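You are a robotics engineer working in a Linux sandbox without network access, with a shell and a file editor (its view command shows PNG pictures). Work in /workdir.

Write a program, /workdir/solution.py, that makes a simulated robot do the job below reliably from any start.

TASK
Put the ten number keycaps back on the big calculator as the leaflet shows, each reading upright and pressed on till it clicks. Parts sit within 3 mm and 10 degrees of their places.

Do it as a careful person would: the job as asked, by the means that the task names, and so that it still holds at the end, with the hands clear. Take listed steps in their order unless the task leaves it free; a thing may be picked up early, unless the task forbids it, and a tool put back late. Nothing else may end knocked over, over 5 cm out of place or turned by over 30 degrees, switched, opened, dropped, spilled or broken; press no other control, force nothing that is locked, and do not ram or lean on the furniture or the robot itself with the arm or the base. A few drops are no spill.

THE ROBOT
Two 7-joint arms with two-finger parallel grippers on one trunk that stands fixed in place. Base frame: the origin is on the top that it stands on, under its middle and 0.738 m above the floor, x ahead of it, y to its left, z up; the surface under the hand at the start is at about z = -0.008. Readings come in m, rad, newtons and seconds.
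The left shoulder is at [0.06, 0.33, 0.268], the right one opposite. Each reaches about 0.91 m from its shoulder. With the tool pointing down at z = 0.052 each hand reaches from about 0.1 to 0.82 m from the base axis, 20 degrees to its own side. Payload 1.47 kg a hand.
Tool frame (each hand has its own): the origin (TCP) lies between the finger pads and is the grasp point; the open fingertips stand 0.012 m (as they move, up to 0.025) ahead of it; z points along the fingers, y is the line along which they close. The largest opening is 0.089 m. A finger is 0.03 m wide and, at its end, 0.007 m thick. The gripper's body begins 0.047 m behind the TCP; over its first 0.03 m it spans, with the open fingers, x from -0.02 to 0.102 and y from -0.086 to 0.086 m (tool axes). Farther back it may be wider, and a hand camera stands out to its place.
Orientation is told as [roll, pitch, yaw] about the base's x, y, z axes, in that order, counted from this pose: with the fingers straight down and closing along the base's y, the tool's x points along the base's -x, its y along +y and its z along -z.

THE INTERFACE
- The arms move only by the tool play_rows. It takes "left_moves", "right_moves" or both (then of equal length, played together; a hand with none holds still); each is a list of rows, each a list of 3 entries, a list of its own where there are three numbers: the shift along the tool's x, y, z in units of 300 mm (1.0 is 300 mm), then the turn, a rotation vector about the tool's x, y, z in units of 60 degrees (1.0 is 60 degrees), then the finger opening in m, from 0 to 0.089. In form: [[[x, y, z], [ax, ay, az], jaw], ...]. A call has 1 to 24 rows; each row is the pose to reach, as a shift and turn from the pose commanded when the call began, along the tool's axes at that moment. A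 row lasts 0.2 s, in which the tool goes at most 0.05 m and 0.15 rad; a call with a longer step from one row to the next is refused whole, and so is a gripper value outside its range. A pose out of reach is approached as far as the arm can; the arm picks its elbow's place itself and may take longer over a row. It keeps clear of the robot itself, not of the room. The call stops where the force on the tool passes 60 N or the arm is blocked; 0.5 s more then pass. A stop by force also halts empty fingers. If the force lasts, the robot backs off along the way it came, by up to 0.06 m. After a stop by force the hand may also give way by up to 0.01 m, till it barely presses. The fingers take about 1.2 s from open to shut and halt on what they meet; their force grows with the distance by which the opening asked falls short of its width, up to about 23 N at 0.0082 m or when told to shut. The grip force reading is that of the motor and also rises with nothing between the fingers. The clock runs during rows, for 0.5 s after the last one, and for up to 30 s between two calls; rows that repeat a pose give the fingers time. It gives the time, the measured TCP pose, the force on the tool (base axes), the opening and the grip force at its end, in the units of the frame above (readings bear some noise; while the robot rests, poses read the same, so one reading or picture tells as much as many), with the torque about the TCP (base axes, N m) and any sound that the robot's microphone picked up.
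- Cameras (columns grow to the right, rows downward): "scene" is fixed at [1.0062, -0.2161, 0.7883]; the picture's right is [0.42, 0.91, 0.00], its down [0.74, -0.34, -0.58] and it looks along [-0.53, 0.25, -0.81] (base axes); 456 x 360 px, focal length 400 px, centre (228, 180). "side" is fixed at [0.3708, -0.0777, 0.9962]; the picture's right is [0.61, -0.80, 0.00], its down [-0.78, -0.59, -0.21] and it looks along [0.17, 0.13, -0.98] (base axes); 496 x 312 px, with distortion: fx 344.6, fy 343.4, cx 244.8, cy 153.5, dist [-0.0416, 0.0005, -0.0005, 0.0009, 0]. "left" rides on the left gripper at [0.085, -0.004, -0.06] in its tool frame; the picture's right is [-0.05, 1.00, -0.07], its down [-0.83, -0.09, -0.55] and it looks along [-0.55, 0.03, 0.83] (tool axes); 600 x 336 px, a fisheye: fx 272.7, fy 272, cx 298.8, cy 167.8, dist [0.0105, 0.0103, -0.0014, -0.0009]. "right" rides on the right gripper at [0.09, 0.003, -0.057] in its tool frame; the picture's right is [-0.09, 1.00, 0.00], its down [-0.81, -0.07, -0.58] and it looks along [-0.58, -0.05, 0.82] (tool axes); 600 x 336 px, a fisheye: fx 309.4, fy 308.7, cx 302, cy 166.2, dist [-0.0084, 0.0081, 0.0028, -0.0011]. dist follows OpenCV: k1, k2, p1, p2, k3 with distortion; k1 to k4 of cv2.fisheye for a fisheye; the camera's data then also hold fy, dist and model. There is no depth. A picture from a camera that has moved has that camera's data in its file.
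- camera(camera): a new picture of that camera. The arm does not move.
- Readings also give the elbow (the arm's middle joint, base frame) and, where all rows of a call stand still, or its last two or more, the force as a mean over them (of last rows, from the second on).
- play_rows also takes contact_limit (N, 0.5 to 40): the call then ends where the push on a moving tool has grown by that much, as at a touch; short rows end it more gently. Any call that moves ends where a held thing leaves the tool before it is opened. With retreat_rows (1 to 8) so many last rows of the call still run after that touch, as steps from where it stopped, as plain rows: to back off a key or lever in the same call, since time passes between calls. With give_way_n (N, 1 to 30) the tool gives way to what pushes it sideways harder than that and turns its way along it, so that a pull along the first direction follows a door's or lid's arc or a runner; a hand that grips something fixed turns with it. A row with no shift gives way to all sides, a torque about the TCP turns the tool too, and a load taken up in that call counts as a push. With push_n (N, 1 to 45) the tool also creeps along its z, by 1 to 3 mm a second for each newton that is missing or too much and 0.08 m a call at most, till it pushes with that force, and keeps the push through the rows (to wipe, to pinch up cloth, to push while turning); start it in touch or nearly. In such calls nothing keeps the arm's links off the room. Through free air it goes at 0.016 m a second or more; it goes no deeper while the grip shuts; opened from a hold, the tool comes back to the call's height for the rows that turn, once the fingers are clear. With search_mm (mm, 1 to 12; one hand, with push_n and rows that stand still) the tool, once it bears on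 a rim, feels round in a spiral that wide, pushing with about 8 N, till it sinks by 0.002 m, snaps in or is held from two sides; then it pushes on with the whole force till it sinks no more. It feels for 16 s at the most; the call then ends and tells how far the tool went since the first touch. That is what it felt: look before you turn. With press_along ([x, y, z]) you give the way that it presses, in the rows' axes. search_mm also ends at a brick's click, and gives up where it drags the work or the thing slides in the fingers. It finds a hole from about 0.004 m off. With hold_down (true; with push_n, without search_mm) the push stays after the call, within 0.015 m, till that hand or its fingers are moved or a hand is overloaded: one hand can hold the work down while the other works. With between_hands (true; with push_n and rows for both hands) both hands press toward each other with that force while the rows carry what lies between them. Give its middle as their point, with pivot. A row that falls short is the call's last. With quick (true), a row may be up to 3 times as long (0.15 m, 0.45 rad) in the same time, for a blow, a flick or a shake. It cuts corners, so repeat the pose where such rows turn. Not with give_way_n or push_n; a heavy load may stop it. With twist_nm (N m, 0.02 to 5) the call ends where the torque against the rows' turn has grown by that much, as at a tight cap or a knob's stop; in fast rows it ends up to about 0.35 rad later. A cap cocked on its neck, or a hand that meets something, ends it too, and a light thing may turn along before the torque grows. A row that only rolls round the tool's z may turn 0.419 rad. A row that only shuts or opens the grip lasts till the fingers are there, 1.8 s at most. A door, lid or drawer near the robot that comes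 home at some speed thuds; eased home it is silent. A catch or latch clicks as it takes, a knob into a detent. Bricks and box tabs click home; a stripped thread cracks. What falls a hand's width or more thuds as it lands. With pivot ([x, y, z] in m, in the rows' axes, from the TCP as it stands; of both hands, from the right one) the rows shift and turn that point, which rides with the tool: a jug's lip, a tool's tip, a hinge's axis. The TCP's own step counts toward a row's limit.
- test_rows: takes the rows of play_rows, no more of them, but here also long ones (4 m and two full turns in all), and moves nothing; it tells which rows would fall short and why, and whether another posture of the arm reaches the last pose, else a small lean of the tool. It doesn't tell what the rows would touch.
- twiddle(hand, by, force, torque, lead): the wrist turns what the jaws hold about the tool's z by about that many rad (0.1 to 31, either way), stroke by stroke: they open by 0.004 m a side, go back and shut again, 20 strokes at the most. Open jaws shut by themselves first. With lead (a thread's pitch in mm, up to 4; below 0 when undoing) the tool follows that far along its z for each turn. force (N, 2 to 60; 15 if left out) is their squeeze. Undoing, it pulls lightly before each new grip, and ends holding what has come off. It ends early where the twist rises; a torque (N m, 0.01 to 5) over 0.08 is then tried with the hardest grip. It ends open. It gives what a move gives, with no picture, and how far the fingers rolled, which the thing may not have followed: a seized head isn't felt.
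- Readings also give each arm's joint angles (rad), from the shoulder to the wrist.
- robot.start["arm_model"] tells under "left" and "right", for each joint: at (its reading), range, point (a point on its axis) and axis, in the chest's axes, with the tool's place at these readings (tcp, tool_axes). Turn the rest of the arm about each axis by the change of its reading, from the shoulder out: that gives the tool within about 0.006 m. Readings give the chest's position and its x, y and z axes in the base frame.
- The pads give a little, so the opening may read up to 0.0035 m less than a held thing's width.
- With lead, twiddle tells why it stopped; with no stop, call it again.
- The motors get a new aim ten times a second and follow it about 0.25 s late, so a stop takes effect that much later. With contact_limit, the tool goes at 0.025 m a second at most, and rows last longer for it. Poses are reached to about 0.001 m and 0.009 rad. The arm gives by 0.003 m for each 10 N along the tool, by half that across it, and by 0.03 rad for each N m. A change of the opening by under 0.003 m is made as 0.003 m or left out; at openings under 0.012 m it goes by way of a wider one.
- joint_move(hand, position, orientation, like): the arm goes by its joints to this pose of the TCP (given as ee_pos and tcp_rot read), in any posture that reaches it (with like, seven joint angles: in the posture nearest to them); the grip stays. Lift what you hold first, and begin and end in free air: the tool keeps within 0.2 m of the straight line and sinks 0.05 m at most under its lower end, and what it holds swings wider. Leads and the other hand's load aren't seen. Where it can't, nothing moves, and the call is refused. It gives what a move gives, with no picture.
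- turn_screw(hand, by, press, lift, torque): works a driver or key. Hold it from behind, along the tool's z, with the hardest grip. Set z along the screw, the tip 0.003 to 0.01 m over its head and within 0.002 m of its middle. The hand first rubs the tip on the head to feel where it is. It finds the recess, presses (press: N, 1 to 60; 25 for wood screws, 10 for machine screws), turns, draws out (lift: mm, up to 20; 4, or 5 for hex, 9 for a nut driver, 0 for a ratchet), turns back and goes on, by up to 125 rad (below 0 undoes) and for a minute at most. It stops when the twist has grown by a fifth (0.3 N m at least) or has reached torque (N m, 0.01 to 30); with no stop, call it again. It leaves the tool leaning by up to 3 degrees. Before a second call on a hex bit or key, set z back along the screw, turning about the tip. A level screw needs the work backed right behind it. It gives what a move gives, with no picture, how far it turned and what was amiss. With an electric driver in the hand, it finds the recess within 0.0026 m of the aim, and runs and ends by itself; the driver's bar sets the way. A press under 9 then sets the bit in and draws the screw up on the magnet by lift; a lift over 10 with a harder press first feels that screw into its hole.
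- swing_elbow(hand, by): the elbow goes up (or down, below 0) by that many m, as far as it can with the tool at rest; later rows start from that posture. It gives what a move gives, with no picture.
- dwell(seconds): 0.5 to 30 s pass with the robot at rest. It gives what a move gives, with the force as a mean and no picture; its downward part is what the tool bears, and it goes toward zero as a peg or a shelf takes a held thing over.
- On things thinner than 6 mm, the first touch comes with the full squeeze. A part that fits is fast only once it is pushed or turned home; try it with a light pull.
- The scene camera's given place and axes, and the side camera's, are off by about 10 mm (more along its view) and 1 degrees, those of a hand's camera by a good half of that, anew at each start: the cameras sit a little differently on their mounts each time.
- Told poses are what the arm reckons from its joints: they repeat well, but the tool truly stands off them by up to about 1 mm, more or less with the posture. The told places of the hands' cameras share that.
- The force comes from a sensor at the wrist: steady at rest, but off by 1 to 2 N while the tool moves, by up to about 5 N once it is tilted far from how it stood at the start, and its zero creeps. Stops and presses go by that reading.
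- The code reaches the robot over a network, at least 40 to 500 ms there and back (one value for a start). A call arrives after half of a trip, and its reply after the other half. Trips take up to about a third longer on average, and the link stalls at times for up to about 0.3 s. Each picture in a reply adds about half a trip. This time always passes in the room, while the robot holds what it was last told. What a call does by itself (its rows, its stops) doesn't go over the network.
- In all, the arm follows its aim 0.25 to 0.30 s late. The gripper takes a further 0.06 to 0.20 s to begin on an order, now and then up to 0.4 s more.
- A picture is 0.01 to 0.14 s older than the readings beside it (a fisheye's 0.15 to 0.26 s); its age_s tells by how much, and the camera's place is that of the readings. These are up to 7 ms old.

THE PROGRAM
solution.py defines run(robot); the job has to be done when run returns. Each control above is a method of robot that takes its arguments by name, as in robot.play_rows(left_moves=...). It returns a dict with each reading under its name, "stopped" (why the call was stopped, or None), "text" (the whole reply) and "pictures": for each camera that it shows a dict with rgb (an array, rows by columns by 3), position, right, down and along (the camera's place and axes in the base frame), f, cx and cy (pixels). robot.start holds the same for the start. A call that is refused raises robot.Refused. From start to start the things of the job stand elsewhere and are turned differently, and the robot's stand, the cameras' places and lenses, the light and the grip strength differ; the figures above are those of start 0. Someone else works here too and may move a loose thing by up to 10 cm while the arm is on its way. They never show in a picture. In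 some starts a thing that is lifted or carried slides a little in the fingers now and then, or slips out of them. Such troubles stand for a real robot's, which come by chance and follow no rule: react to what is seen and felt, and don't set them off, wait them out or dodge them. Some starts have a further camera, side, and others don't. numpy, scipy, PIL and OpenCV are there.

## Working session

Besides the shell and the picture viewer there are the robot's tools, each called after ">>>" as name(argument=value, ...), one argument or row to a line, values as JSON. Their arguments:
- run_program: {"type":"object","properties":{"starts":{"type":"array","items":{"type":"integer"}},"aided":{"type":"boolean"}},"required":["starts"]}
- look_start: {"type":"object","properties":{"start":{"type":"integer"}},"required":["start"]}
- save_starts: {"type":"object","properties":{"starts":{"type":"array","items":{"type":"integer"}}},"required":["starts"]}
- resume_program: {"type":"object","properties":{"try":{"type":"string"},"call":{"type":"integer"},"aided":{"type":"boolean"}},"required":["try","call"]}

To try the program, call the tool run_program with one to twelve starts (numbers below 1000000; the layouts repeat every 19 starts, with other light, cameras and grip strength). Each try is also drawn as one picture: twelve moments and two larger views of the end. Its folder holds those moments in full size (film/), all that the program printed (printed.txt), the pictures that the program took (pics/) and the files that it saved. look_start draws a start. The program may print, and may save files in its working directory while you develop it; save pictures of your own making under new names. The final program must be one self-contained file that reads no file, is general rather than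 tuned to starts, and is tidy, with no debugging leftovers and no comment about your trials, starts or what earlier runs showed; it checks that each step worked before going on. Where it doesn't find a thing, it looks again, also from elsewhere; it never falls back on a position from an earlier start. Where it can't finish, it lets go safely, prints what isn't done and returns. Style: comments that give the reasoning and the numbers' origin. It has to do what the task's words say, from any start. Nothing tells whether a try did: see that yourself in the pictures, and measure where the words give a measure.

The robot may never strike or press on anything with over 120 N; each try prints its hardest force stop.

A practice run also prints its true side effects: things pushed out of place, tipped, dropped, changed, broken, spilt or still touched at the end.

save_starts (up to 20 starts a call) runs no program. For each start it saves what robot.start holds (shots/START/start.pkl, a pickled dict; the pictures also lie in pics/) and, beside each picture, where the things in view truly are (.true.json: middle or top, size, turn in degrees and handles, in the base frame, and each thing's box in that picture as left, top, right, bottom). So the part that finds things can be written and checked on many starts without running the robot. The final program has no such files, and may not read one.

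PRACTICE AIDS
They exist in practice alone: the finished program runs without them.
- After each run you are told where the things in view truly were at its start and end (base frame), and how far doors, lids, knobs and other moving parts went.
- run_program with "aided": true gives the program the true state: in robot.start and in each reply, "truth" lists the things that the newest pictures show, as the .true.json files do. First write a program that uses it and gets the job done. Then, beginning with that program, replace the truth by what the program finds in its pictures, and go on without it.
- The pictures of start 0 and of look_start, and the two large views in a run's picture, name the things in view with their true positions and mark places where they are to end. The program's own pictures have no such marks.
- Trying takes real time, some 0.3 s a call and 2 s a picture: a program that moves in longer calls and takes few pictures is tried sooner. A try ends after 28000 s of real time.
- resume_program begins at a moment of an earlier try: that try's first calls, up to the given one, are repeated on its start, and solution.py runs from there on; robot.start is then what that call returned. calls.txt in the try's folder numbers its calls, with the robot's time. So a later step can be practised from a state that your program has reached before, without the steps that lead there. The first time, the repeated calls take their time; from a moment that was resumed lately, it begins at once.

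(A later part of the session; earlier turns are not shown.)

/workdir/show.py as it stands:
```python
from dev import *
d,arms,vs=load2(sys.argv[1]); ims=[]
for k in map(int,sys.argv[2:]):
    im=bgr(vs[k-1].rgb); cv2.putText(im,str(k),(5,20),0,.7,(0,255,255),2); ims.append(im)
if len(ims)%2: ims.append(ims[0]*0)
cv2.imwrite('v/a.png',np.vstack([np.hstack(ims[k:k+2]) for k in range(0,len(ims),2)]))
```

>>> run_program(
  starts=[1000,2001,3002,4007,5012,6011,7019,8004,9015,10010,11002,12010],
)

```text
start 1000: the program ran to its end; ended at 3507 s after 1993 calls; force stops 0; side effects: none; picture: runs/031_start1000/film.png
truly, at the start (base frame, m): big desk calculator middle [0.295, 0.085, 0.024], turned -117.0 degrees; number keycap middle [0.282, 0.276, 0.014], turned 54.0 degrees; number keycap middle [0.416, 0.353, 0.006], turned 27.0 degrees; number keycap middle [0.392, 0.228, 0.006], turned 70.0 degrees; number keycap middle [0.456, 0.227, 0.006], turned -153.0 degrees; number keycap middle [0.466, 0.343, 0.006], turned 80.0 degrees; number keycap middle [0.131, -0.015, 0.006], turned 80.0 degrees; number keycap middle [0.078, -0.113, 0.006], turned -146.0 degrees; number keycap middle [0.248, -0.093, 0.006], turned -27.0 degrees; number keycap middle [0.191, -0.211, 0.006], turned -78.0 degrees; number keycap middle [0.076, -0.162, 0.006], turned 57.0 degrees; calculator leaflet middle [0.513, -0.03, 0.128], turned -120.0 degrees; blue keycap tray middle [0.44, 0.292, 0.002], turned -134.0 degrees; brown keycap tray middle [0.146, -0.109, 0.002], turned -122.0 degrees
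truly, at the end (base frame, m): big desk calculator middle [0.202, 0.118, 0.024], turned -117.0 degrees; number keycap middle [0.194, 0.154, 0.023], turned -118.0 degrees; number keycap middle [0.192, 0.091, 0.023], turned -118.0 degrees; number keycap middle [0.169, 0.167, 0.023], turned -117.0 degrees; number keycap middle [0.167, 0.104, 0.023], turned -118.0 degrees; number keycap middle [0.477, 0.348, 0.006], turned -1.0 degrees; number keycap middle [0.218, 0.142, 0.023], turned -118.0 degrees; number keycap middle [0.156, 0.142, 0.023], turned -118.0 degrees; number keycap middle [0.181, 0.129, 0.023], turned -118.0 degrees; number keycap middle [0.205, 0.116, 0.023], turned -118.0 degrees; number keycap middle [0.143, 0.116, 0.023], turned -118.0 degrees
Not done: these keycaps are not on: 0
filled [9, 8, 7, 6, 5, 4, 3, 2, 1] real 3321 pics 290 fails {'refused': 2, 'put_on_stem': 3, 'find_held': 1, 'reach': 2, 'descend': 1, 'transfer': 1, 'pick': 1, 'fit': 2} laid 40

start 2001: the program ran to its end; ended at 2380 s after 1462 calls; force stops 0; side effects: none; picture: runs/031_start2001/film.png
truly, at the start (base frame, m): big desk calculator middle [0.337, 0.086, 0.026], turned -103.0 degrees; number keycap middle [0.32, 0.291, 0.007], turned 34.0 degrees; number keycap middle [0.342, 0.416, 0.007], turned -143.0 degrees; number keycap middle [0.466, 0.231, 0.007], turned 75.0 degrees; number keycap middle [0.409, 0.357, 0.007], turned -130.0 degrees; number keycap middle [0.388, 0.43, 0.007], turned 25.0 degrees; number keycap middle [0.239, -0.073, 0.007], turned -150.0 degrees; number keycap middle [0.207, -0.201, 0.007], turned 4.0 degrees; number keycap middle [0.368, -0.09, 0.007], turned -72.0 degrees; number keycap middle [0.318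, -0.217, 0.007], turned -76.0 degrees; number keycap middle [0.237, -0.255, 0.007], turned 162.0 degrees; calculator leaflet middle [0.622, 0.04, 0.129], turned -102.0 degrees; brown keycap tray middle [0.281, -0.178, 0.003], turned -98.0 degrees; blue keycap tray middle [0.411, 0.362, 0.003], turned -101.0 degrees
truly, at the end (base frame, m): big desk calculator middle [0.337, 0.086, 0.026], turned -103.0 degrees; number keycap middle [0.319, 0.12, 0.025], turned -104.0 degrees; number keycap middle [0.334, 0.056, 0.025], turned -104.0 degrees; number keycap middle [0.291, 0.127, 0.025], turned -103.0 degrees; number keycap middle [0.306, 0.063, 0.025], turned -103.0 degrees; number keycap middle [0.263, 0.133, 0.025], turned -103.0 degrees; number keycap middle [0.347, 0.114, 0.025], turned -103.0 degrees; number keycap middle [0.284, 0.098, 0.025], turned -103.0 degrees; number keycap middle [0.312, 0.091, 0.025], turned -103.0 degrees; number keycap middle [0.34, 0.085, 0.025], turned -103.0 degrees; number keycap middle [0.237, -0.255, 0.007], turned 162.0 degrees
Not done: these keycaps are not on: 3
filled [9, 8, 7, 6, 5, 4, 2, 1, 0] real 2311 pics 277 fails {'refused': 2, 'identify': 37, 'inspect_spot': 10, 'fit': 2} laid 0

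start 3002: the program ran to its end; ended at 1229 s after 709 calls; force stops 0; side effects: none; picture: runs/031_start3002/film.png
truly, at the start (base frame, m): big desk calculator middle [0.495, 0.112, 0.02], turned 19.0 degrees; number keycap middle [0.376, 0.022, 0.003], turned -114.0 degrees; number keycap middle [0.314, -0.016, 0.003], turned -166.0 degrees; number keycap middle [0.337, 0.168, 0.003], turned -67.0 degrees; number keycap middle [0.205, 0.126, 0.003], turned -33.0 degrees; number keycap middle [0.177, 0.0, 0.003], turned -100.0 degrees; number keycap middle [0.721, 0.131, 0.003], turned 97.0 degrees; number keycap middle [0.843, -0.01, -0.001], turned 154.0 degrees; number keycap middle [0.674, 0.195, 0.003], turned 81.0 degrees; number keycap middle [0.745, 0.213, 0.003], turned 34.0 degrees; number keycap middle [0.83, 0.17, 0.003], turned 51.0 degrees; calculator leaflet middle [0.432, 0.386, 0.125], turned 16.0 degrees; blue keycap tray middle [0.267, 0.056, -0.002], turned 20.0 degrees
truly, at the end (base frame, m): big desk calculator middle [0.495, 0.112, 0.02], turned 19.0 degrees; number keycap middle [0.476, 0.081, 0.018], turned 19.0 degrees; number keycap middle [0.52, 0.124, 0.018], turned 19.0 degrees; number keycap middle [0.485, 0.056, 0.018], turned 18.0 degrees; number keycap middle [0.528, 0.099, 0.018], turned 19.0 degrees; number keycap middle [0.493, 0.031, 0.018], turned 18.0 degrees; number keycap middle [0.468, 0.106, 0.018], turned 19.0 degrees; number keycap middle [0.511, 0.065, 0.018], turned 19.0 degrees; number keycap middle [0.502, 0.09, 0.018], turned 19.0 degrees; number keycap middle [0.494, 0.115, 0.018], turned 19.0 degrees; number keycap middle [0.537, 0.074, 0.018], turned 19.0 degrees
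All ten keycaps are on.
filled [9, 8, 7, 6, 5, 4, 3, 2, 1, 0] real 1279 pics 110 fails {'identify': 1} laid 2

start 4007: the program ran to its end; ended at 1071 s after 632 calls; force stops 0; side effects: none; picture: runs/031_start4007/film.png
truly, at the start (base frame, m): big desk calculator middle [0.301, 0.059, 0.023], turned -97.0 degrees; number keycap middle [0.222, 0.201, 0.005], turned -125.0 degrees; number keycap middle [0.246, 0.335, 0.005], turned 82.0 degrees; number keycap middle [0.374, 0.258, 0.005], turned 113.0 degrees; number keycap middle [0.379, 0.367, 0.005], turned 98.0 degrees; number keycap middle [0.301, 0.37, 0.005], turned -160.0 degrees; number keycap middle [0.236, -0.156, 0.005], turned 176.0 degrees; number keycap middle [0.102, -0.226, 0.001], turned 82.0 degrees; number keycap middle [0.354, -0.132, 0.005], turned 155.0 degrees; number keycap middle [0.343, -0.179, 0.005], turned 146.0 degrees; number keycap middle [0.278, -0.276, 0.005], turned 169.0 degrees; calculator leaflet middle [0.57, 0.04, 0.126], turned -95.0 degrees; blue keycap tray middle [0.308, 0.305, 0.0], turned -94.0 degrees; brown keycap tray middle [0.295, -0.2, 0.0], turned -92.0 degrees
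truly, at the end (base frame, m): big desk calculator middle [0.301, 0.059, 0.023], turned -97.0 degrees; number keycap middle [0.281, 0.09, 0.021], turned -97.0 degrees; number keycap middle [0.301, 0.03, 0.021], turned -97.0 degrees; number keycap middle [0.253, 0.094, 0.021], turned -96.0 degrees; number keycap middle [0.273, 0.033, 0.021], turned -97.0 degrees; number keycap middle [0.226, 0.097, 0.021], turned -97.0 degrees; number keycap middle [0.308, 0.087, 0.021], turned -95.0 degrees; number keycap middle [0.249, 0.065, 0.021], turned -96.0 degrees; number keycap middle [0.277, 0.062, 0.021], turned -97.0 degrees; number keycap middle [0.304, 0.058, 0.021], turned -97.0 degrees; number keycap middle [0.246, 0.037, 0.021], turned -98.0 degrees
All ten keycaps are on.
filled [9, 8, 7, 6, 5, 4, 3, 2, 1, 0] real 1182 pics 90 fails {'refused': 1} laid 2

start 5012: the program ran to its end; ended at 1063 s after 670 calls; force stops 0; side effects: none; picture: runs/031_start5012/film.png
truly, at the start (base frame, m): big desk calculator middle [0.328, -0.073, 0.026], turned -84.0 degrees; number keycap middle [0.215, 0.024, 0.008], turned -80.0 degrees; number keycap middle [0.184, 0.123, 0.008], turned 73.0 degrees; number keycap middle [0.343, 0.104, 0.008], turned 50.0 degrees; number keycap middle [0.216, 0.181, 0.008], turned -84.0 degrees; number keycap middle [0.194, 0.254, 0.008], turned -30.0 degrees; number keycap middle [0.271, -0.263, 0.008], turned -159.0 degrees; number keycap middle [0.285, -0.332, 0.008], turned 28.0 degrees; number keycap middle [0.329, -0.235, 0.008], turned -73.0 degrees; number keycap middle [0.347, -0.285, 0.008], turned 162.0 degrees; number keycap middle [0.327, -0.362, 0.008], turned -161.0 degrees; calculator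 leaflet middle [0.546, -0.033, 0.13], turned -81.0 degrees; brown keycap tray middle [0.353, -0.305, 0.003], turned -80.0 degrees; blue keycap tray middle [0.251, 0.186, 0.003], turned -72.0 degrees
truly, at the end (base frame, m): big desk calculator middle [0.328, -0.073, 0.026], turned -84.0 degrees; number keycap middle [0.3, -0.046, 0.025], turned -83.0 degrees; number keycap middle [0.334, -0.101, 0.025], turned -85.0 degrees; number keycap middle [0.273, -0.049, 0.025], turned -84.0 degrees; number keycap middle [0.306, -0.104, 0.025], turned -84.0 degrees; number keycap middle [0.245, -0.052, 0.025], turned -85.0 degrees; number keycap middle [0.328, -0.044, 0.025], turned -83.0 degrees; number keycap middle [0.275, -0.078, 0.025], turned -84.0 degrees; number keycap middle [0.303, -0.075, 0.025], turned -82.0 degrees; number keycap middle [0.331, -0.072, 0.025], turned -84.0 degrees; number keycap middle [0.278, -0.106, 0.025], turned -84.0 degrees
All ten keycaps are on.
filled [9, 8, 7, 6, 5, 4, 3, 2, 1, 0] real 1181 pics 100 fails {} laid 3

start 6011: the program ran to its end; ended at 97 s after 65 calls; force stops 0; side effects: none; picture: runs/031_start6011/film.png
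truly, at the start (base frame, m): big desk calculator middle [0.345, -0.032, 0.024], turned -88.0 degrees; number keycap middle [0.276, 0.199, 0.004], turned 96.0 degrees; number keycap middle [0.309, 0.286, 0.004], turned -28.0 degrees; number keycap middle [0.317, 0.233, 0.004], turned -122.0 degrees; number keycap middle [0.414, 0.241, 0.004], turned -83.0 degrees; number keycap middle [0.346, 0.366, 0.004], turned -27.0 degrees; number keycap middle [0.28, -0.186, 0.004], turned -40.0 degrees; number keycap middle [0.252, -0.268, 0.01], turned 133.0 degrees; number keycap middle [0.345, -0.159, 0.004], turned 177.0 degrees; number keycap middle [0.357, -0.291, 0.004], turned 108.0 degrees; number keycap middle [0.311, -0.331, 0.004], turned 161.0 degrees; calculator leaflet middle [0.591, -0.102, 0.126], turned -80.0 degrees; brown keycap tray middle [0.352, -0.264, -0.001], turned -85.0 degrees; blue keycap tray middle [0.369, 0.261, -0.001], turned -107.0 degrees
truly, at the end (base frame, m): big desk calculator middle [0.281, 0.013, 0.024], turned -88.0 degrees; number keycap middle [0.276, 0.199, 0.004], turned 96.0 degrees; number keycap middle [0.309, 0.286, 0.004], turned -28.0 degrees; number keycap middle [0.317, 0.233, 0.004], turned -122.0 degrees; number keycap middle [0.414, 0.241, 0.004], turned -83.0 degrees; number keycap middle [0.346, 0.366, 0.004], turned -27.0 degrees; number keycap middle [0.28, -0.186, 0.004], turned -40.0 degrees; number keycap middle [0.252, -0.268, 0.01], turned 133.0 degrees; number keycap middle [0.345, -0.159, 0.004], turned 177.0 degrees; number keycap middle [0.357, -0.291, 0.004], turned 108.0 degrees; number keycap middle [0.311, -0.331, 0.004], turned 161.0 degrees
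Stopped: the left camera could not be calibrated on the keypad.
Not done: these keycaps are not on: 9 8 7 6 5 4 3 2 1 0
filled [] real 120 pics 16 fails {} laid 0

start 7019: the program ran to its end; ended at 1131 s after 713 calls; force stops 0; side effects: none; picture: runs/031_start7019/film.png
truly, at the start (base frame, m): big desk calculator middle [0.343, 0.057, 0.027], turned -107.0 degrees; number keycap middle [0.256, 0.251, 0.009], turned -145.0 degrees; number keycap middle [0.263, 0.321, 0.009], turned -77.0 degrees; number keycap middle [0.386, 0.262, 0.009], turned 30.0 degrees; number keycap middle [0.35, 0.351, 0.009], turned -158.0 degrees; number keycap middle [0.279, 0.365, 0.009], turned -34.0 degrees; number keycap middle [0.272, -0.156, 0.009], turned 34.0 degrees; number keycap middle [0.163, -0.252, 0.006], turned -36.0 degrees; number keycap middle [0.424, -0.164, 0.014], turned -117.0 degrees; number keycap middle [0.386, -0.272, 0.009], turned 100.0 degrees; number keycap middle [0.288, -0.294, 0.009], turned 177.0 degrees; calculator leaflet middle [0.595, 0.066, 0.132], turned -101.0 degrees; blue keycap tray middle [0.328, 0.323, 0.005], turned -91.0 degrees; brown keycap tray middle [0.318, -0.24, 0.005], turned -94.0 degrees
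truly, at the end (base frame, m): big desk calculator middle [0.343, 0.057, 0.027], turned -107.0 degrees; number keycap middle [0.328, 0.091, 0.026], turned -107.0 degrees; number keycap middle [0.338, 0.029, 0.026], turned -107.0 degrees; number keycap middle [0.302, 0.099, 0.026], turned -106.0 degrees; number keycap middle [0.311, 0.036, 0.026], turned -105.0 degrees; number keycap middle [0.275, 0.107, 0.026], turned -108.0 degrees; number keycap middle [0.354, 0.083, 0.026], turned -107.0 degrees; number keycap middle [0.293, 0.072, 0.026], turned -106.0 degrees; number keycap middle [0.32, 0.064, 0.026], turned -106.0 degrees; number keycap middle [0.346, 0.056, 0.026], turned -107.0 degrees; number keycap middle [0.285, 0.044, 0.026], turned -106.0 degrees
All ten keycaps are on.
filled [9, 8, 7, 6, 5, 4, 3, 2, 1, 0] real 1222 pics 106 fails {'put_on_stem': 2, 'refused': 1} laid 4

start 8004: the program ran to its end; ended at 1330 s after 802 calls; force stops 0; side effects: none; picture: runs/031_start8004/film.png
truly, at the start (base frame, m): big desk calculator middle [0.28, 0.164, 0.019], turned -84.0 degrees; number keycap middle [0.224, 0.328, 0.001], turned -152.0 degrees; number keycap middle [0.209, 0.393, 0.001], turned -48.0 degrees; number keycap middle [0.386, 0.357, 0.001], turned 101.0 degrees; number keycap middle [0.321, 0.426, 0.001], turned -59.0 degrees; number keycap middle [0.208, 0.521, 0.001], turned -84.0 degrees; number keycap middle [0.23, -0.028, 0.001], turned 31.0 degrees; number keycap middle [0.11, -0.112, -0.003], turned -133.0 degrees; number keycap middle [0.356, -0.072, 0.001], turned -127.0 degrees; number keycap middle [0.362, -0.135, 0.001], turned -98.0 degrees; number keycap middle [0.267, -0.184, 0.001],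 turned -57.0 degrees; calculator leaflet middle [0.55, 0.218, 0.123], turned -93.0 degrees; brown keycap tray middle [0.295, -0.099, -0.003], turned -86.0 degrees
truly, at the end (base frame, m): big desk calculator middle [0.28, 0.163, 0.019], turned -84.0 degrees; number keycap middle [0.253, 0.189, 0.017], turned -84.0 degrees; number keycap middle [0.286, 0.136, 0.017], turned -82.0 degrees; number keycap middle [0.227, 0.186, 0.017], turned -85.0 degrees; number keycap middle [0.26, 0.133, 0.017], turned -81.0 degrees; number keycap middle [0.2, 0.183, 0.017], turned -84.0 degrees; number keycap middle [0.28, 0.192, 0.017], turned -84.0 degrees; number keycap middle [0.23, 0.158, 0.017], turned -84.0 degrees; number keycap middle [0.257, 0.161, 0.017], turned -83.0 degrees; number keycap middle [0.283, 0.164, 0.017], turned -83.0 degrees; number keycap middle [0.233, 0.13, 0.017], turned -84.0 degrees
All ten keycaps are on.
filled [9, 8, 7, 6, 5, 4, 3, 2, 1, 0] real 1440 pics 118 fails {'put_on_stem': 3} laid 6

start 9015: the program ran to its end; ended at 1186 s after 643 calls; force stops 0; side effects: none; picture: runs/031_start9015/film.png
truly, at the start (base frame, m): big desk calculator middle [0.294, 0.078, 0.018], turned -123.0 degrees; number keycap middle [0.329, 0.28, 0.001], turned 31.0 degrees; number keycap middle [0.358, 0.351, 0.001], turned 27.0 degrees; number keycap middle [0.445, 0.219, 0.001], turned 8.0 degrees; number keycap middle [0.408, 0.325, 0.001], turned 22.0 degrees; number keycap middle [0.44, 0.358, 0.001], turned 140.0 degrees; number keycap middle [0.138, -0.028, 0.001], turned -110.0 degrees; number keycap middle [0.12, -0.103, 0.001], turned -159.0 degrees; number keycap middle [0.236, -0.072, 0.001], turned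 117.0 degrees; number keycap middle [0.254, -0.123, 0.001], turned 160.0 degrees; number keycap middle [0.087, -0.192, 0.001], turned 72.0 degrees; calculator leaflet middle [0.515, -0.076, 0.123], turned -122.0 degrees; blue keycap tray middle [0.447, 0.311, -0.003], turned -122.0 degrees; brown keycap tray middle [0.166, -0.134, -0.003], turned -121.0 degrees
truly, at the end (base frame, m): big desk calculator middle [0.294, 0.077, 0.018], turned -123.0 degrees; number keycap middle [0.288, 0.114, 0.017], turned -123.0 degrees; number keycap middle [0.281, 0.051, 0.017], turned -123.0 degrees; number keycap middle [0.266, 0.128, 0.017], turned -123.0 degrees; number keycap middle [0.258, 0.066, 0.017], turned -123.0 degrees; number keycap middle [0.243, 0.143, 0.017], turned -123.0 degrees; number keycap middle [0.311, 0.099, 0.017], turned -122.0 degrees; number keycap middle [0.25, 0.104, 0.017], turned -121.0 degrees; number keycap middle [0.273, 0.09, 0.017], turned -122.0 degrees; number keycap middle [0.296, 0.075, 0.017], turned -123.0 degrees; number keycap middle [0.235, 0.081, 0.017], turned -122.0 degrees
All ten keycaps are on.
filled [9, 8, 7, 6, 5, 4, 3, 2, 1, 0] real 1250 pics 91 fails {'refused': 18, 'transfer': 1} laid 2

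start 10010: the program ran to its end; ended at 1351 s after 823 calls; force stops 0; side effects: none; picture: runs/031_start10010/film.png
truly, at the start (base frame, m): big desk calculator middle [0.301, 0.047, 0.023], turned -87.0 degrees; number keycap middle [0.214, 0.242, 0.005], turned -163.0 degrees; number keycap middle [0.212, 0.295, 0.005], turned 79.0 degrees; number keycap middle [0.355, 0.244, 0.005], turned -42.0 degrees; number keycap middle [0.421, 0.237, 0.001], turned -163.0 degrees; number keycap middle [0.225, 0.427, 0.005], turned -151.0 degrees; number keycap middle [0.234, -0.116, 0.005], turned -111.0 degrees; number keycap middle [0.206, -0.148, 0.005], turned 56.0 degrees; number keycap middle [0.317, -0.081, 0.005], turned -1.0 degrees; number keycap middle [0.298, -0.147, 0.005], turned -158.0 degrees; number keycap middle [0.25, -0.252, 0.005], turned 16.0 degrees; calculator leaflet middle [0.556, -0.019, 0.128], turned -81.0 degrees; brown keycap tray middle [0.296, -0.183, 0.001], turned -89.0 degrees; blue keycap tray middle [0.279, 0.326, 0.001], turned -86.0 degrees
truly, at the end (base frame, m): big desk calculator middle [0.301, 0.046, 0.023], turned -86.0 degrees; number keycap middle [0.276, 0.072, 0.021], turned -86.0 degrees; number keycap middle [0.306, 0.019, 0.021], turned -86.0 degrees; number keycap middle [0.249, 0.071, 0.021], turned -86.0 degrees; number keycap middle [0.279, 0.017, 0.021], turned -86.0 degrees; number keycap middle [0.222, 0.069, 0.021], turned -86.0 degrees; number keycap middle [0.302, 0.074, 0.021], turned -86.0 degrees; number keycap middle [0.251, 0.043, 0.021], turned -86.0 degrees; number keycap middle [0.277, 0.045, 0.021], turned -86.0 degrees; number keycap middle [0.304, 0.047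, 0.021], turned -86.0 degrees; number keycap middle [0.253, 0.016, 0.021], turned -86.0 degrees
All ten keycaps are on.
filled [9, 8, 7, 6, 5, 4, 3, 2, 1, 0] real 1424 pics 121 fails {'inspect_spot': 1, 'put_on_stem': 2} laid 7

start 11002: the program ran to its end; ended at 1007 s after 627 calls; force stops 0; side effects: none; picture: runs/031_start11002/film.png
truly, at the start (base frame, m): big desk calculator middle [0.339, 0.096, 0.026], turned -98.0 degrees; number keycap middle [0.302, 0.284, 0.008], turned 176.0 degrees; number keycap middle [0.297, 0.337, 0.008], turned -35.0 degrees; number keycap middle [0.402, 0.252, 0.008], turned 2.0 degrees; number keycap middle [0.349, 0.328, 0.008], turned -66.0 degrees; number keycap middle [0.333, 0.456, 0.008], turned -113.0 degrees; number keycap middle [0.231, -0.088, 0.008], turned -91.0 degrees; number keycap middle [0.207, -0.172, 0.008], turned 52.0 degrees; number keycap middle [0.332, -0.07, 0.008], turned -43.0 degrees; number keycap middle [0.272, -0.108, 0.008], turned 105.0 degrees; number keycap middle [0.24, -0.24, 0.008], turned 67.0 degrees; blue keycap tray middle [0.37, 0.345, 0.003], turned -95.0 degrees; calculator leaflet middle [0.597, 0.082, 0.129], turned -102.0 degrees; brown keycap tray middle [0.292, -0.157, 0.003], turned -97.0 degrees
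truly, at the end (base frame, m): big desk calculator middle [0.338, 0.095, 0.026], turned -98.0 degrees; number keycap middle [0.317, 0.127, 0.025], turned -98.0 degrees; number keycap middle [0.337, 0.065, 0.025], turned -98.0 degrees; number keycap middle [0.289, 0.132, 0.025], turned -98.0 degrees; number keycap middle [0.309, 0.069, 0.025], turned -98.0 degrees; number keycap middle [0.261, 0.136, 0.025], turned -98.0 degrees; number keycap middle [0.346, 0.123, 0.025], turned -98.0 degrees; number keycap middle [0.285, 0.102, 0.025], turned -98.0 degrees; number keycap middle [0.313, 0.098, 0.025], turned -98.0 degrees; number keycap middle [0.341, 0.094, 0.025], turned -98.0 degrees; number keycap middle [0.281, 0.073, 0.025], turned -98.0 degrees
All ten keycaps are on.
filled [9, 8, 7, 6, 5, 4, 3, 2, 1, 0] real 1103 pics 95 fails {'reach': 1, 'pick': 1} laid 0

start 12010: the program ran to its end; ended at 1293 s after 741 calls; force stops 0; side effects: none; picture: runs/031_start12010/film.png
truly, at the start (base frame, m): big desk calculator middle [0.314, 0.022, 0.026], turned -95.0 degrees; number keycap middle [0.228, 0.187, 0.009], turned 136.0 degrees; number keycap middle [0.266, 0.274, 0.009], turned -33.0 degrees; number keycap middle [0.398, 0.171, 0.009], turned -86.0 degrees; number keycap middle [0.309, 0.312, 0.009], turned 118.0 degrees; number keycap middle [0.343, 0.347, 0.009], turned 87.0 degrees; number keycap middle [0.223, -0.158, 0.009], turned 104.0 degrees; number keycap middle [0.187, -0.228, 0.009], turned 120.0 degrees; number keycap middle [0.303, -0.185, 0.009], turned 9.0 degrees; number keycap middle [0.351, -0.231, 0.009], turned 131.0 degrees; number keycap middle [0.24, -0.32, 0.009], turned 12.0 degrees; blue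 keycap tray middle [0.345, 0.286, 0.004], turned -103.0 degrees; calculator leaflet middle [0.573, -0.048, 0.13], turned -91.0 degrees; brown keycap tray middle [0.273, -0.227, 0.004], turned -99.0 degrees
truly, at the end (base frame, m): big desk calculator middle [0.362, 0.029, 0.026], turned -94.0 degrees; number keycap middle [0.34, 0.059, 0.025], turned -94.0 degrees; number keycap middle [0.363, 0.001, 0.025], turned -94.0 degrees; number keycap middle [0.313, 0.061, 0.025], turned -95.0 degrees; number keycap middle [0.336, 0.003, 0.025], turned -94.0 degrees; number keycap middle [0.286, 0.063, 0.025], turned -96.0 degrees; number keycap middle [0.367, 0.057, 0.025], turned -94.0 degrees; number keycap middle [0.311, 0.033, 0.025], turned -94.0 degrees; number keycap middle [0.338, 0.031, 0.025], turned -94.0 degrees; number keycap middle [0.365, 0.029, 0.025], turned -94.0 degrees; number keycap middle [0.309, 0.005, 0.025], turned -95.0 degrees
All ten keycaps are on.
filled [9, 8, 7, 6, 5, 4, 3, 2, 1, 0] real 1401 pics 103 fails {'feel_height': 1} laid 3
```

```bash
cd /workdir; grep -v "transfer\|look " runs/031_start6011/trace.txt | cut -c1-200; echo ======; grep -v "transfer\|look \|find_face\|find_any" runs/031_start2001/trace.txt | grep "identify\|inspect\|take_stock\|fit \|search_cal" | cut -c1-170 | head -70
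```

```text
[   6     15s v  1]     find_keypad  ([ 0.32  -0.039 -0.005],[ 0.325 -0.034 -0.005],[ 0.314 -0.035 -0.005],[ 0.333 -0.035 -0.005]) -> view 
[   9     18s v  2]       find_leaflet  -> T[ 493.  -114.4   -5. ]y-81.6 
[   9     18s v  2]     locate_leaflet  (view,view,view,view) -> None 
[  33     50s v  8]       calibrate  -> (T[299.5 -33.   -4.4]y-88.1,1.0382,0.3755) 
[  36     54s v  9]       find_keypad  ([ 0.312 -0.034 -0.005]) -> view 
[  61     90s v 15]       calibrate  -> (T[244.   11.8  -6.7]y-88.2,1.0400,0.4789) 
[  64     93s v 16]       find_keypad  ([ 0.235  0.012 -0.005]) -> view 
======
[  88    153s v 20]         identify  [0.342 0.416 0.012] view -> Cap(9 0.95 sup0.72 m0.92 at[341.6 416.3   7.4] tilt0 yaw-142) 
[  88    153s v 20]       inspect_spot  [0.341 0.415 0.012] -> Cap(9 0.95 sup0.72 m0.92 at[341.6 416.3   7.4] tilt0 yaw-142) 
[  98    167s v 22]         identify  [0.408 0.358 0.012] view -> Cap(6 0.95 sup0.68 m0.89 at[409.  357.6   7. ] tilt0 yaw-130) 
[  98    167s v 22]       inspect_spot  [0.409 0.357 0.012] -> Cap(6 0.95 sup0.68 m0.89 at[409.  357.6   7. ] tilt0 yaw-130) 
[ 108    180s v 24]         identify  [0.465 0.232 0.012] view -> Cap(1 0.98 sup0.64 m0.85 at[465.8 232.1   7.3] tilt0 yaw75) 
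[ 108    180s v 24]       inspect_spot  [0.465 0.232 0.012] -> Cap(1 0.98 sup0.64 m0.85 at[465.8 232.1   7.3] tilt0 yaw75) 
[ 118    194s v 26]         identify  [0.32  0.292 0.012] view -> Cap(4 0.97 sup0.69 m0.90 at[320.3 291.5   7.2] tilt0 yaw34) 
[ 118    194s v 26]       inspect_spot  [0.318 0.291 0.012] -> Cap(4 0.97 sup0.69 m0.90 at[320.3 291.5   7.2] tilt0 yaw34) 
[ 128    208s v 28]         identify  [0.387 0.431 0.012] view -> Cap(0 0.98 sup0.69 m0.91 at[387.7 430.7   7.2] tilt0 yaw25) 
[ 128    208s v 28]       inspect_spot  [0.387 0.43  0.012] -> Cap(0 0.98 sup0.69 m0.91 at[387.7 430.7   7.2] tilt0 yaw25) 
[ 141    227s v 31]         identify  [ 0.239 -0.072  0.012] view -> Cap(7 0.98 sup0.68 m0.89 at[239.8 -72.6   6.8] tilt0 yaw-150) 
[ 141    227s v 31]       inspect_spot  [ 0.239 -0.073  0.012] -> Cap(7 0.98 sup0.68 m0.89 at[239.8 -72.6   6.8] tilt0 yaw-150) 
[ 151    244s v 33]         identify  [ 0.369 -0.088  0.012] view -> Cap(5 0.98 sup0.65 m0.86 at[368.8 -89.2   6.9] tilt0 yaw-71) 
[ 151    244s v 33]       inspect_spot  [ 0.368 -0.09   0.012] -> Cap(5 0.98 sup0.65 m0.86 at[368.8 -89.2   6.9] tilt0 yaw-71) 
[ 162    263s v 35]         identify  [ 0.208 -0.199  0.012] view -> Cap(2 0.97 sup0.69 m0.90 at[ 208.1 -199.9    6.3] tilt0 yaw5) 
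[ 162    263s v 35]       inspect_spot  [ 0.206 -0.2    0.012] -> Cap(2 0.97 sup0.69 m0.90 at[ 208.1 -199.9    6.3] tilt0 yaw5) 
[ 183    300s v 39]         identify  [ 0.238 -0.254  0.012] view -> None 
[ 183    300s v 39]       inspect_spot  [ 0.238 -0.256  0.012] -> None 
[ 193    319s v 41]         identify  [ 0.317 -0.216  0.012] view -> Cap(8 0.96 sup0.64 m0.84 at[ 317.7 -217.1    7.8] tilt0 yaw-76) 
[ 193    319s v 41]       inspect_spot  [ 0.318 -0.217  0.012] -> Cap(8 0.96 sup0.64 m0.84 at[ 317.7 -217.1    7.8] tilt0 yaw-76) 
[ 216    361s v 47]       search_calculator  -> None 
[ 227    381s v 50]       inspect_spot  [0.164 0.259 0.008] -> None 
[ 241    404s v 54]     take_stock  () -> None 
[ 280    464s v 58]   fit  9 -> True 
[ 280    464s v 58]     take_stock  () -> None 
[ 321    527s v 62]   fit  8 -> True 
[ 321    527s v 62]     take_stock  () -> None 
[ 362    589s v 66]   fit  7 -> True 
[ 362    589s v 66]     take_stock  () -> None 
[ 403    652s v 70]   fit  6 -> True 
[ 403    652s v 70]     take_stock  () -> None 
[ 444    708s v 74]   fit  5 -> True 
[ 444    708s v 74]     take_stock  () -> None 
[ 483    765s v 78]   fit  4 -> True 
[ 483    765s v 78]     take_stock  () -> None 
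[ 510    812s v 84]         identify  [ 0.238 -0.253  0.012] view -> None 
[ 510    812s v 84]       inspect_spot  [ 0.237 -0.255  0.012] -> None 
[ 541    871s v 91]         identify  [0.323 0.075 0.031] view -> None 
[ 551    889s v 93]         identify  [0.337 0.1   0.031] view -> None 
[ 565    910s v 96]         identify  [0.329 0.098 0.031] view -> None 
[ 585    935s v100]         identify  [0.358 0.083 0.031] view -> None 
[ 608    971s v105]         identify  [0.325 0.073 0.031] view -> None 
[ 628   1002s v109]         identify  [0.334 0.101 0.031] view -> None 
[ 652   1048s v114]         identify  [0.331 0.102 0.031] view -> None 
[ 672   1081s v118]         identify  [0.326 0.073 0.031] view -> None 
[ 672   1081s v118]       search_calculator  -> None 
[ 684   1107s v121]       inspect_spot  [0.175 0.257 0.008] -> None 
[ 698   1130s v125]     take_stock  () -> None 
[ 725   1179s v131]         identify  [ 0.239 -0.253  0.012] view -> None 
[ 725   1179s v131]       inspect_spot  [ 0.236 -0.254  0.012] -> None 
[ 756   1236s v138]         identify  [0.326 0.074 0.031] view -> None 
[ 776   1270s v142]         identify  [0.324 0.103 0.031] view -> None 
[ 790   1294s v145]         identify  [0.338 0.1   0.031] view -> None 
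[ 810   1319s v149]         identify  [0.325 0.074 0.031] view -> None 
[ 823   1342s v152]         identify  [0.323 0.067 0.031] view -> None 
[ 833   1354s v154]         identify  [0.335 0.1   0.031] view -> None 
[ 857   1393s v159]         identify  [0.332 0.1   0.031] view -> None 
[ 877   1426s v163]         identify  [0.326 0.073 0.031] view -> None 
[ 877   1426s v163]       search_calculator  -> None 
[ 889   1452s v166]       inspect_spot  [0.163 0.259 0.008] -> None 
[ 903   1475s v170]     take_stock  () -> None 
[ 903   1475s v170]   fit  3 -> False 
[ 903   1475s v170]     take_stock  () -> None 
[ 941   1536s v174]   fit  2 -> True 
[ 941   1536s v174]     take_stock  () -> None 
[ 983   1601s v178]   fit  1 -> True 
[ 983   1601s v178]     take_stock  () -> None 
[1024   1660s v182]   fit  0 -> True 
[1034   1670s v184]     take_stock  () -> None 
[1061   1717s v190]         identify  [ 0.238 -0.254  0.012] view -> None 
```

```bash
cd /workdir && grep "choose_plan\|fit \|REACH\|REFUSED\|put_on_stem\|calibrate" runs/031_start1000/trace.txt | cut -c1-190 | head -64; python3 show.py 031_start6011 1 2 3 4 5 6 9 10
```

```text
[  33     59s v  8]       calibrate  -> (T[273.3  96.2  -4.1]y-117.5,0.9817,0.9577) 
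[  40     74s v  8]       calibrate  -> (T[273.2  96.1  -3.3]y-117.6,0.9815,0.9462) 
[  42     76s v  9]     calibrate_camera  left -> 0.9815 
[  70    126s v 15]       calibrate  -> (T[271.3  86.9  18.7]y-117.5,0.9420,0.3918) 
[  99    166s v 22]       calibrate  -> (T[180.9 129.   -3.8]y-117.7,0.9837,0.9448) 
[ 107    187s v 22]       calibrate  -> (T[180.9 128.8  -3.3]y-117.9,0.9831,0.9440) 
[ 109    189s v 23]     calibrate_camera  right -> 0.9831 
[ 113    194s v 24]         REFUSED joint_move it found no way there; nothing moved right [ 0.22 -0.68  0.38] [-1.14 -0.3   0.    1.91  0.    1.53 -1.68]
[ 223    422s v 47]     choose_plan  -> Plan(0.8 left [2] stem=True open34 in-tool[ 0.  -0.  22.6] goal[192.  91.  46.] lean0 q7 0.4>-1.0) 
[ 245    462s v 50]       put_on_stem  9 Plan(0.8 left [2] stem=True open34 in-tool[ 0.  -0.  22.6] goal[192.  91.  46.] lean0 q7 0.4>-1.0) view -> False 
[ 265    500s v 53]     choose_plan  -> Plan(1.6 left [3] stem=True open34 in-tool[ 0.   0.  22.6] goal[192.  91.  46.] lean0 q7 2.0>0.6) 
[ 285    534s v 56]       put_on_stem  9 Plan(1.6 left [3] stem=True open34 in-tool[ 0.   0.  22.6] goal[192.  91.  46.] lean0 q7 2.0>0.6) view -> False 
[ 305    572s v 59]     choose_plan  -> Plan(2.2 left [0] stem=True open34 in-tool[-0.   0.  22.6] goal[192.  91.  46.] lean0 q7 -2.7>2.2) 
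[ 331    617s v 62]       put_on_stem  9 Plan(2.2 left [0] stem=True open34 in-tool[-0.   0.  22.6] goal[192.  91.  46.] lean0 q7 -2.7>2.2) view -> True 
[ 340    630s v 63]   fit  9 -> True 
[ 340    630s v 63]     choose_plan  -> Plan(13.1 right [0, -2] stem=False open26 in-tool[ 0.   0.  27.4] goal[ 203. -132.   36.] lean-15 q7 -0.4>-0.4) 
[ 374    694s v 68]     choose_plan  -> Plan(1.7 left [2] stem=True open34 in-tool[ 0.  -0.  22.6] goal[205. 115.  46.] lean0 q7 -0.3>-1.1) 
[ 401    742s v 71]       put_on_stem  8 Plan(1.7 left [2] stem=True open34 in-tool[ 0.  -0.  22.6] goal[205. 115.  46.] lean0 q7 -0.3>-1.1) view -> True 
[ 410    755s v 72]   fit  8 -> True 
[ 410    755s v 72]     choose_plan  -> Plan(6.5 right [1, -1] stem=False open34 in-tool[ 4. -0. 23.] goal[206. -53.  30.] lean-15 q7 1.0>1.1) 
[ 445    823s v 77]     choose_plan  -> Plan(1.4 left [0] stem=True open34 in-tool[-0.   0.  22.6] goal[218. 141.  46.] lean0 q7 -0.9>2.0) 
[ 472    875s v 80]       put_on_stem  7 Plan(1.4 left [0] stem=True open34 in-tool[-0.   0.  22.6] goal[218. 141.  46.] lean0 q7 -0.9>2.0) view -> True 
[ 481    887s v 81]   fit  7 -> True 
[ 481    887s v 81]     choose_plan  -> Plan(1.0 left [0] stem=True open34 in-tool[-0.   0.  22.6] goal[168. 103.  46.] lean0 q7 0.7>2.2) 
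[ 507    931s v 84]       put_on_stem  6 Plan(1.0 left [0] stem=True open34 in-tool[-0.   0.  22.6] goal[168. 103.  46.] lean0 q7 0.7>2.2) view -> True 
[ 517    945s v 85]   fit  6 -> True 
[ 517    945s v 85]     choose_plan  -> Plan(1.9 right [0] stem=True open34 in-tool[-0.   0.  22.6] goal[181. 128.  46.] lean0 q7 -1.8>0.2) 
[ 544   1001s v 88]       put_on_stem  5 Plan(1.9 right [0] stem=True open34 in-tool[-0.   0.  22.6] goal[181. 128.  46.] lean0 q7 -1.8>0.2) view -> True 
[ 554   1015s v 89]   fit  5 -> True 
[ 554   1015s v 89]     choose_plan  -> Plan(2.3 left [2] stem=True open34 in-tool[ 0.  -0.  22.6] goal[195. 154.  46.] lean0 q7 1.7>-0.6) 
[ 580   1063s v 92]       put_on_stem  4 Plan(2.3 left [2] stem=True open34 in-tool[ 0.  -0.  22.6] goal[195. 154.  46.] lean0 q7 1.7>-0.6) view -> True 
[ 589   1076s v 93]   fit  4 -> True 
[ 589   1076s v 93]     choose_plan  -> Plan(7.1 right [2, -1] stem=False open34 in-tool[ 4. -0. 23.] goal[ 223. -101.   30.] lean-15 q7 0.3>0.3) 
[ 625   1143s v 98]     choose_plan  -> Plan(3.0 right [1] stem=True open34 in-tool[-0.  -0.  22.6] goal[144. 117.  46.] lean0 q7 2.0>-1.3) 
[ 650   1188s v101]       put_on_stem  3 Plan(3.0 right [1] stem=True open34 in-tool[-0.  -0.  22.6] goal[144. 117.  46.] lean0 q7 2.0>-1.3) view -> True 
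[ 660   1202s v102]   fit  3 -> True 
[ 660   1202s v102]     choose_plan  -> Plan(12.8 left [3, -1] stem=False open34 in-tool[ 4.  0. 23.] goal[223. -91.  30.] lean-15 q7 0.4>0.1) 
[ 662   1210s v102]         REFUSED joint_move it found no way there; nothing moved left [ 0.086 -0.124  0.13 ] [1.43 0.24 0.02 2.01 0.13 1.13 0.42]
[ 664   1214s v102]         REACH left hand ou row 1 (row 1: the arm would meet the other arm; short by 0.021 m and 0.0 rad)
[ 665   1216s v102]     choose_plan  -> Plan(14.6 right [22, 2, 0] stem=False open36 in-tool[-12.   -0.2  21.6] goal[223. -89.  32.] lean30 q7 -2.5>-2.3) 
[ 671   1231s v103]         REACH right hand o row 1 (row 1: the arm would meet the robot's body; short by 0.022 m and 0.017 rad)
[ 687   1264s v106]     choose_plan  -> Plan(12.0 right [3] stem=True open34 in-tool[-6.   0.  22.6] goal[162. 139.  46.] lean0 q7 1.9>1.8) 
[ 707   1303s v109]       put_on_stem  2 Plan(12.0 right [3] stem=True open34 in-tool[-6.   0.  22.6] goal[162. 139.  46.] lean0 q7 1.9>1.8) view -> False 
[ 727   1350s v112]     choose_plan  -> Plan(13.6 left [3] stem=True open34 in-tool[-6.   0.  22.6] goal[162. 139.  46.] lean0 q7 0.8>1.1) 
[ 755   1404s v115]       put_on_stem  2 Plan(13.6 left [3] stem=True open34 in-tool[-6.   0.  22.6] goal[162. 139.  46.] lean0 q7 0.8>1.1) view -> True 
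[ 764   1417s v116]   fit  2 -> True 
[ 764   1417s v116]     choose_plan  -> Plan(4.5 left [2, 0] stem=False open34 in-tool[ 0. -0. 23.] goal[393. 228.  30.] lean0 q7 1.5>1.3) 
[ 798   1473s v121]     choose_plan  -> Plan(4.4 left [1, 0] stem=False open34 in-tool[-0. -0. 23.] goal[395. 227.  30.] lean0 q7 -0.2>-0.2) 
[ 833   1529s v126]     choose_plan  -> Plan(5.7 left [1] stem=True open34 in-tool[ 6.  -0.  22.6] goal[174. 163.  46.] lean0 q7 -0.2>-2.1) 
[ 858   1573s v129]       put_on_stem  1 Plan(5.7 left [1] stem=True open34 in-tool[ 6.  -0.  22.6] goal[174. 163.  46.] lean0 q7 -0.2>-2.1) view -> True 
[ 867   1585s v130]   fit  1 -> True 
[ 867   1585s v130]     choose_plan  -> Plan(4.6 left [0, 0] stem=False open34 in-tool[-0.  0. 23.] goal[467. 344.  30.] lean0 q7 -1.8>-1.6) 
[ 902   1640s v135]     choose_plan  -> Plan(4.5 left [1, 0] stem=False open34 in-tool[-0. -0. 23.] goal[468. 345.  30.] lean0 q7 -0.0>-0.0) 
[ 936   1695s v140]     choose_plan  -> Plan(4.4 left [2, 0] stem=False open34 in-tool[ 0. -0. 23.] goal[468. 345.  30.] lean0 q7 1.5>1.5) 
[ 971   1755s v145]     choose_plan  -> Plan(5.6 left [0, 1] stem=False open34 in-tool[-4.  0. 23.] goal[469. 347.  30.] lean15 q7 -2.1>-2.1) 
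[1006   1809s v150]     choose_plan  -> Plan(6.1 left [2, -1] stem=False open34 in-tool[ 4. -0. 23.] goal[470. 347.  30.] lean-15 q7 1.1>1.1) 
[1041   1869s v155]     choose_plan  -> Plan(5.3 left [0, -1] stem=False open34 in-tool[ 4.  0. 23.] goal[470. 344.  30.] lean-15 q7 -1.2>-1.1) 
[1076   1923s v160]     choose_plan  -> Plan(5.8 left [1, -1] stem=False open34 in-tool[ 4. -0. 23.] goal[472. 347.  30.] lean-15 q7 -0.0>-0.0) 
[1110   1980s v165]     choose_plan  -> Plan(5.3 left [2, 1] stem=False open34 in-tool[-4.  0. 23.] goal[470. 345.  30.] lean15 q7 2.0>2.0) 
[1145   2038s v170]     choose_plan  -> Plan(5.2 left [1, 1] stem=False open34 in-tool[-4. -0. 23.] goal[468. 346.  30.] lean15 q7 -0.1>-0.1) 
[1179   2092s v175]     choose_plan  -> Plan(4.4 left [0, 0] stem=False open34 in-tool[-0.  0. 23.] goal[470. 346.  30.] lean0 q7 -1.6>-1.6) 
[1214   2145s v180]     choose_plan  -> Plan(13.9 right [2, 2] stem=False open34 in-tool[-12.   0.  21.] goal[470. 347.  31.] lean30 q7 -0.9>-0.9) 
[1253   2213s v185]     choose_plan  -> Plan(4.5 left [1, 0] stem=False open34 in-tool[-0. -0. 23.] goal[470. 349.  30.] lean0 q7 -0.1>-0.0) 
[1287   2270s v190]     choose_plan  -> Plan(4.4 left [2, 0] stem=False open34 in-tool[ 0. -0. 23.] goal[471. 349.  30.] lean0 q7 1.5>1.5) 
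```

View /workdir/v/a.png

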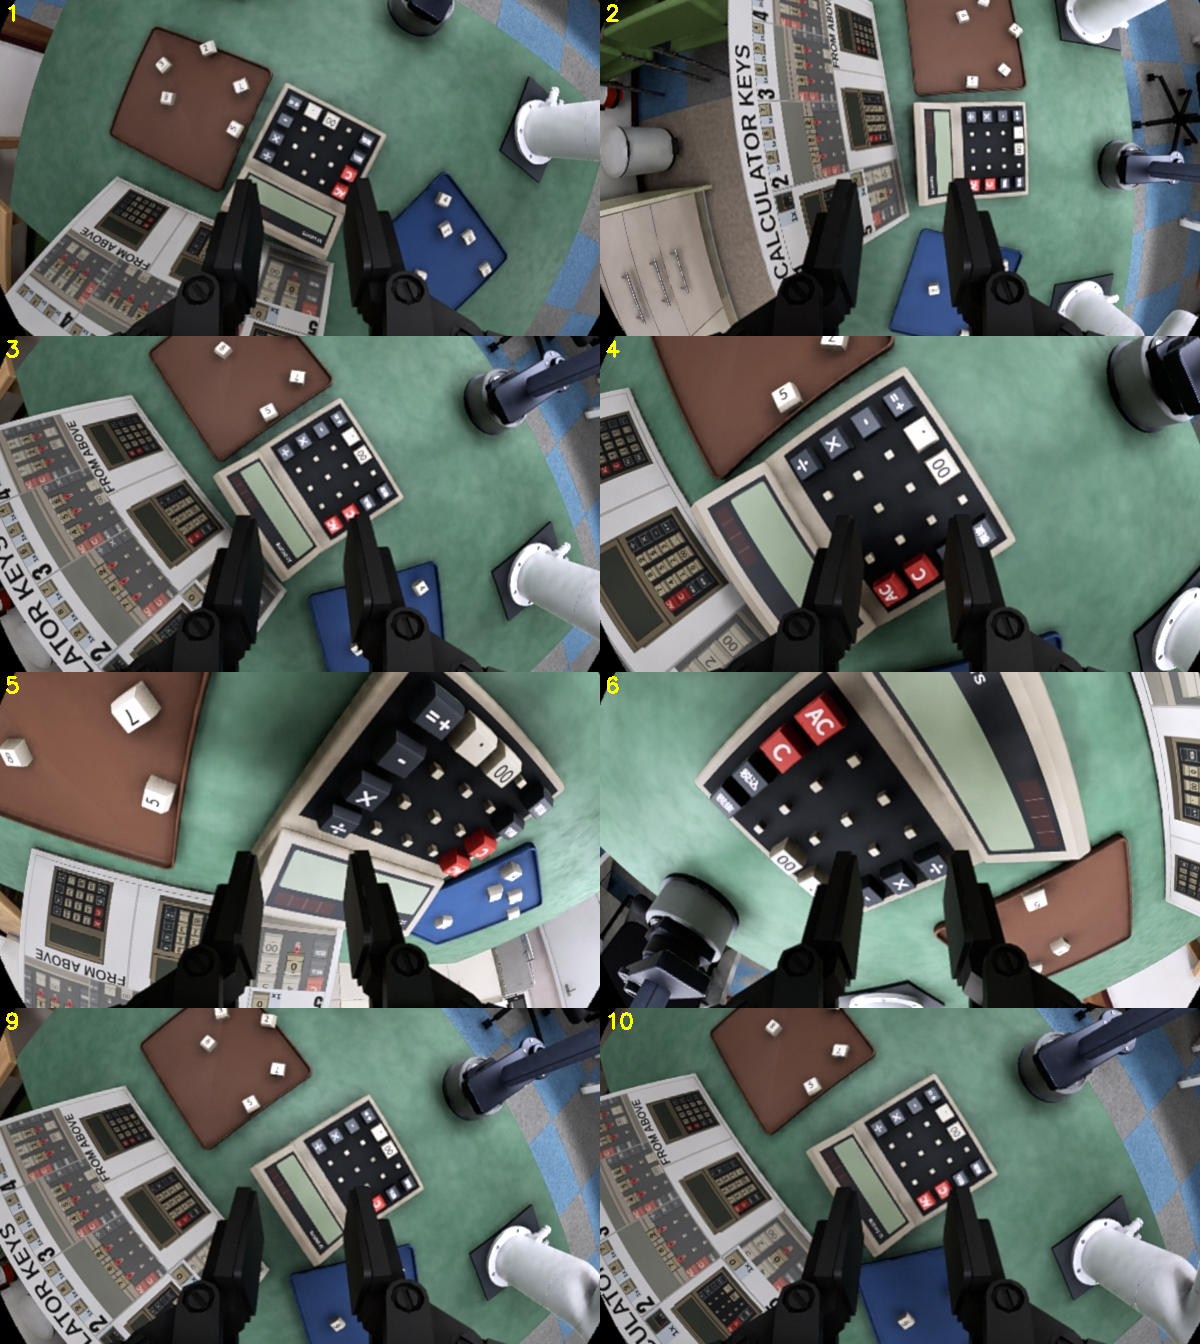

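```bash
cd /workdir && grep -B12 "identify  \[ 0.23. -0.25" runs/031_start2001/trace.txt | grep "find_face\|find_any\|identify  \[ 0.23. -0.25" | cut -c1-170; python3 show.py 031_start2001 36 37 38 39
```

```text
[ 167    270s v 36]           find_face_up  -> Cap(3 0.96 sup0.76 m0.96 at[ 238.9 -254.1    7.8] tilt0 yaw162) 
[ 183    300s v 39]           find_any_pose  -> Cap(None 0.80 sup0.50 m0.62 at[ 237.9 -255.2    8.7] tilt4 yaw161) 
[ 183    300s v 39]         identify  [ 0.238 -0.254  0.012] view -> None 
[ 494    782s v 81]           find_face_up  -> Cap(3 0.95 sup0.76 m0.96 at[ 238.9 -253.8    7.8] tilt0 yaw162) 
[ 510    812s v 84]           find_any_pose  -> Cap(None 0.73 sup0.48 m0.57 at[ 237.7 -255.4    8.6] tilt3 yaw161) 
[ 510    812s v 84]         identify  [ 0.238 -0.253  0.012] view -> None 
[ 709   1148s v128]           find_face_up  -> Cap(3 0.96 sup0.76 m0.97 at[ 238.6 -253.9    7.8] tilt0 yaw162) 
[ 725   1179s v131]           find_any_pose  -> Cap(None 0.78 sup0.50 m0.62 at[ 237.8 -255.2    8.4] tilt4 yaw161) 
[ 725   1179s v131]         identify  [ 0.239 -0.253  0.012] view -> None 
[1045   1687s v187]           find_face_up  -> Cap(3 0.96 sup0.77 m0.97 at[ 238.7 -253.8    7.8] tilt0 yaw162) 
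[1061   1717s v190]           find_any_pose  -> Cap(None 0.75 sup0.51 m0.61 at[ 237.7 -255.2    8.5] tilt3 yaw161) 
[1061   1717s v190]         identify  [ 0.238 -0.254  0.012] view -> None 
[1240   2008s v230]           find_face_up  -> Cap(3 0.96 sup0.76 m0.96 at[ 238.7 -254.     7.8] tilt0 yaw163) 
[1256   2040s v233]           find_any_pose  -> Cap(None 0.82 sup0.50 m0.63 at[ 237.9 -255.2    8.3] tilt3 yaw162) 
[1256   2040s v233]         identify  [ 0.239 -0.254  0.012] view -> None 
```

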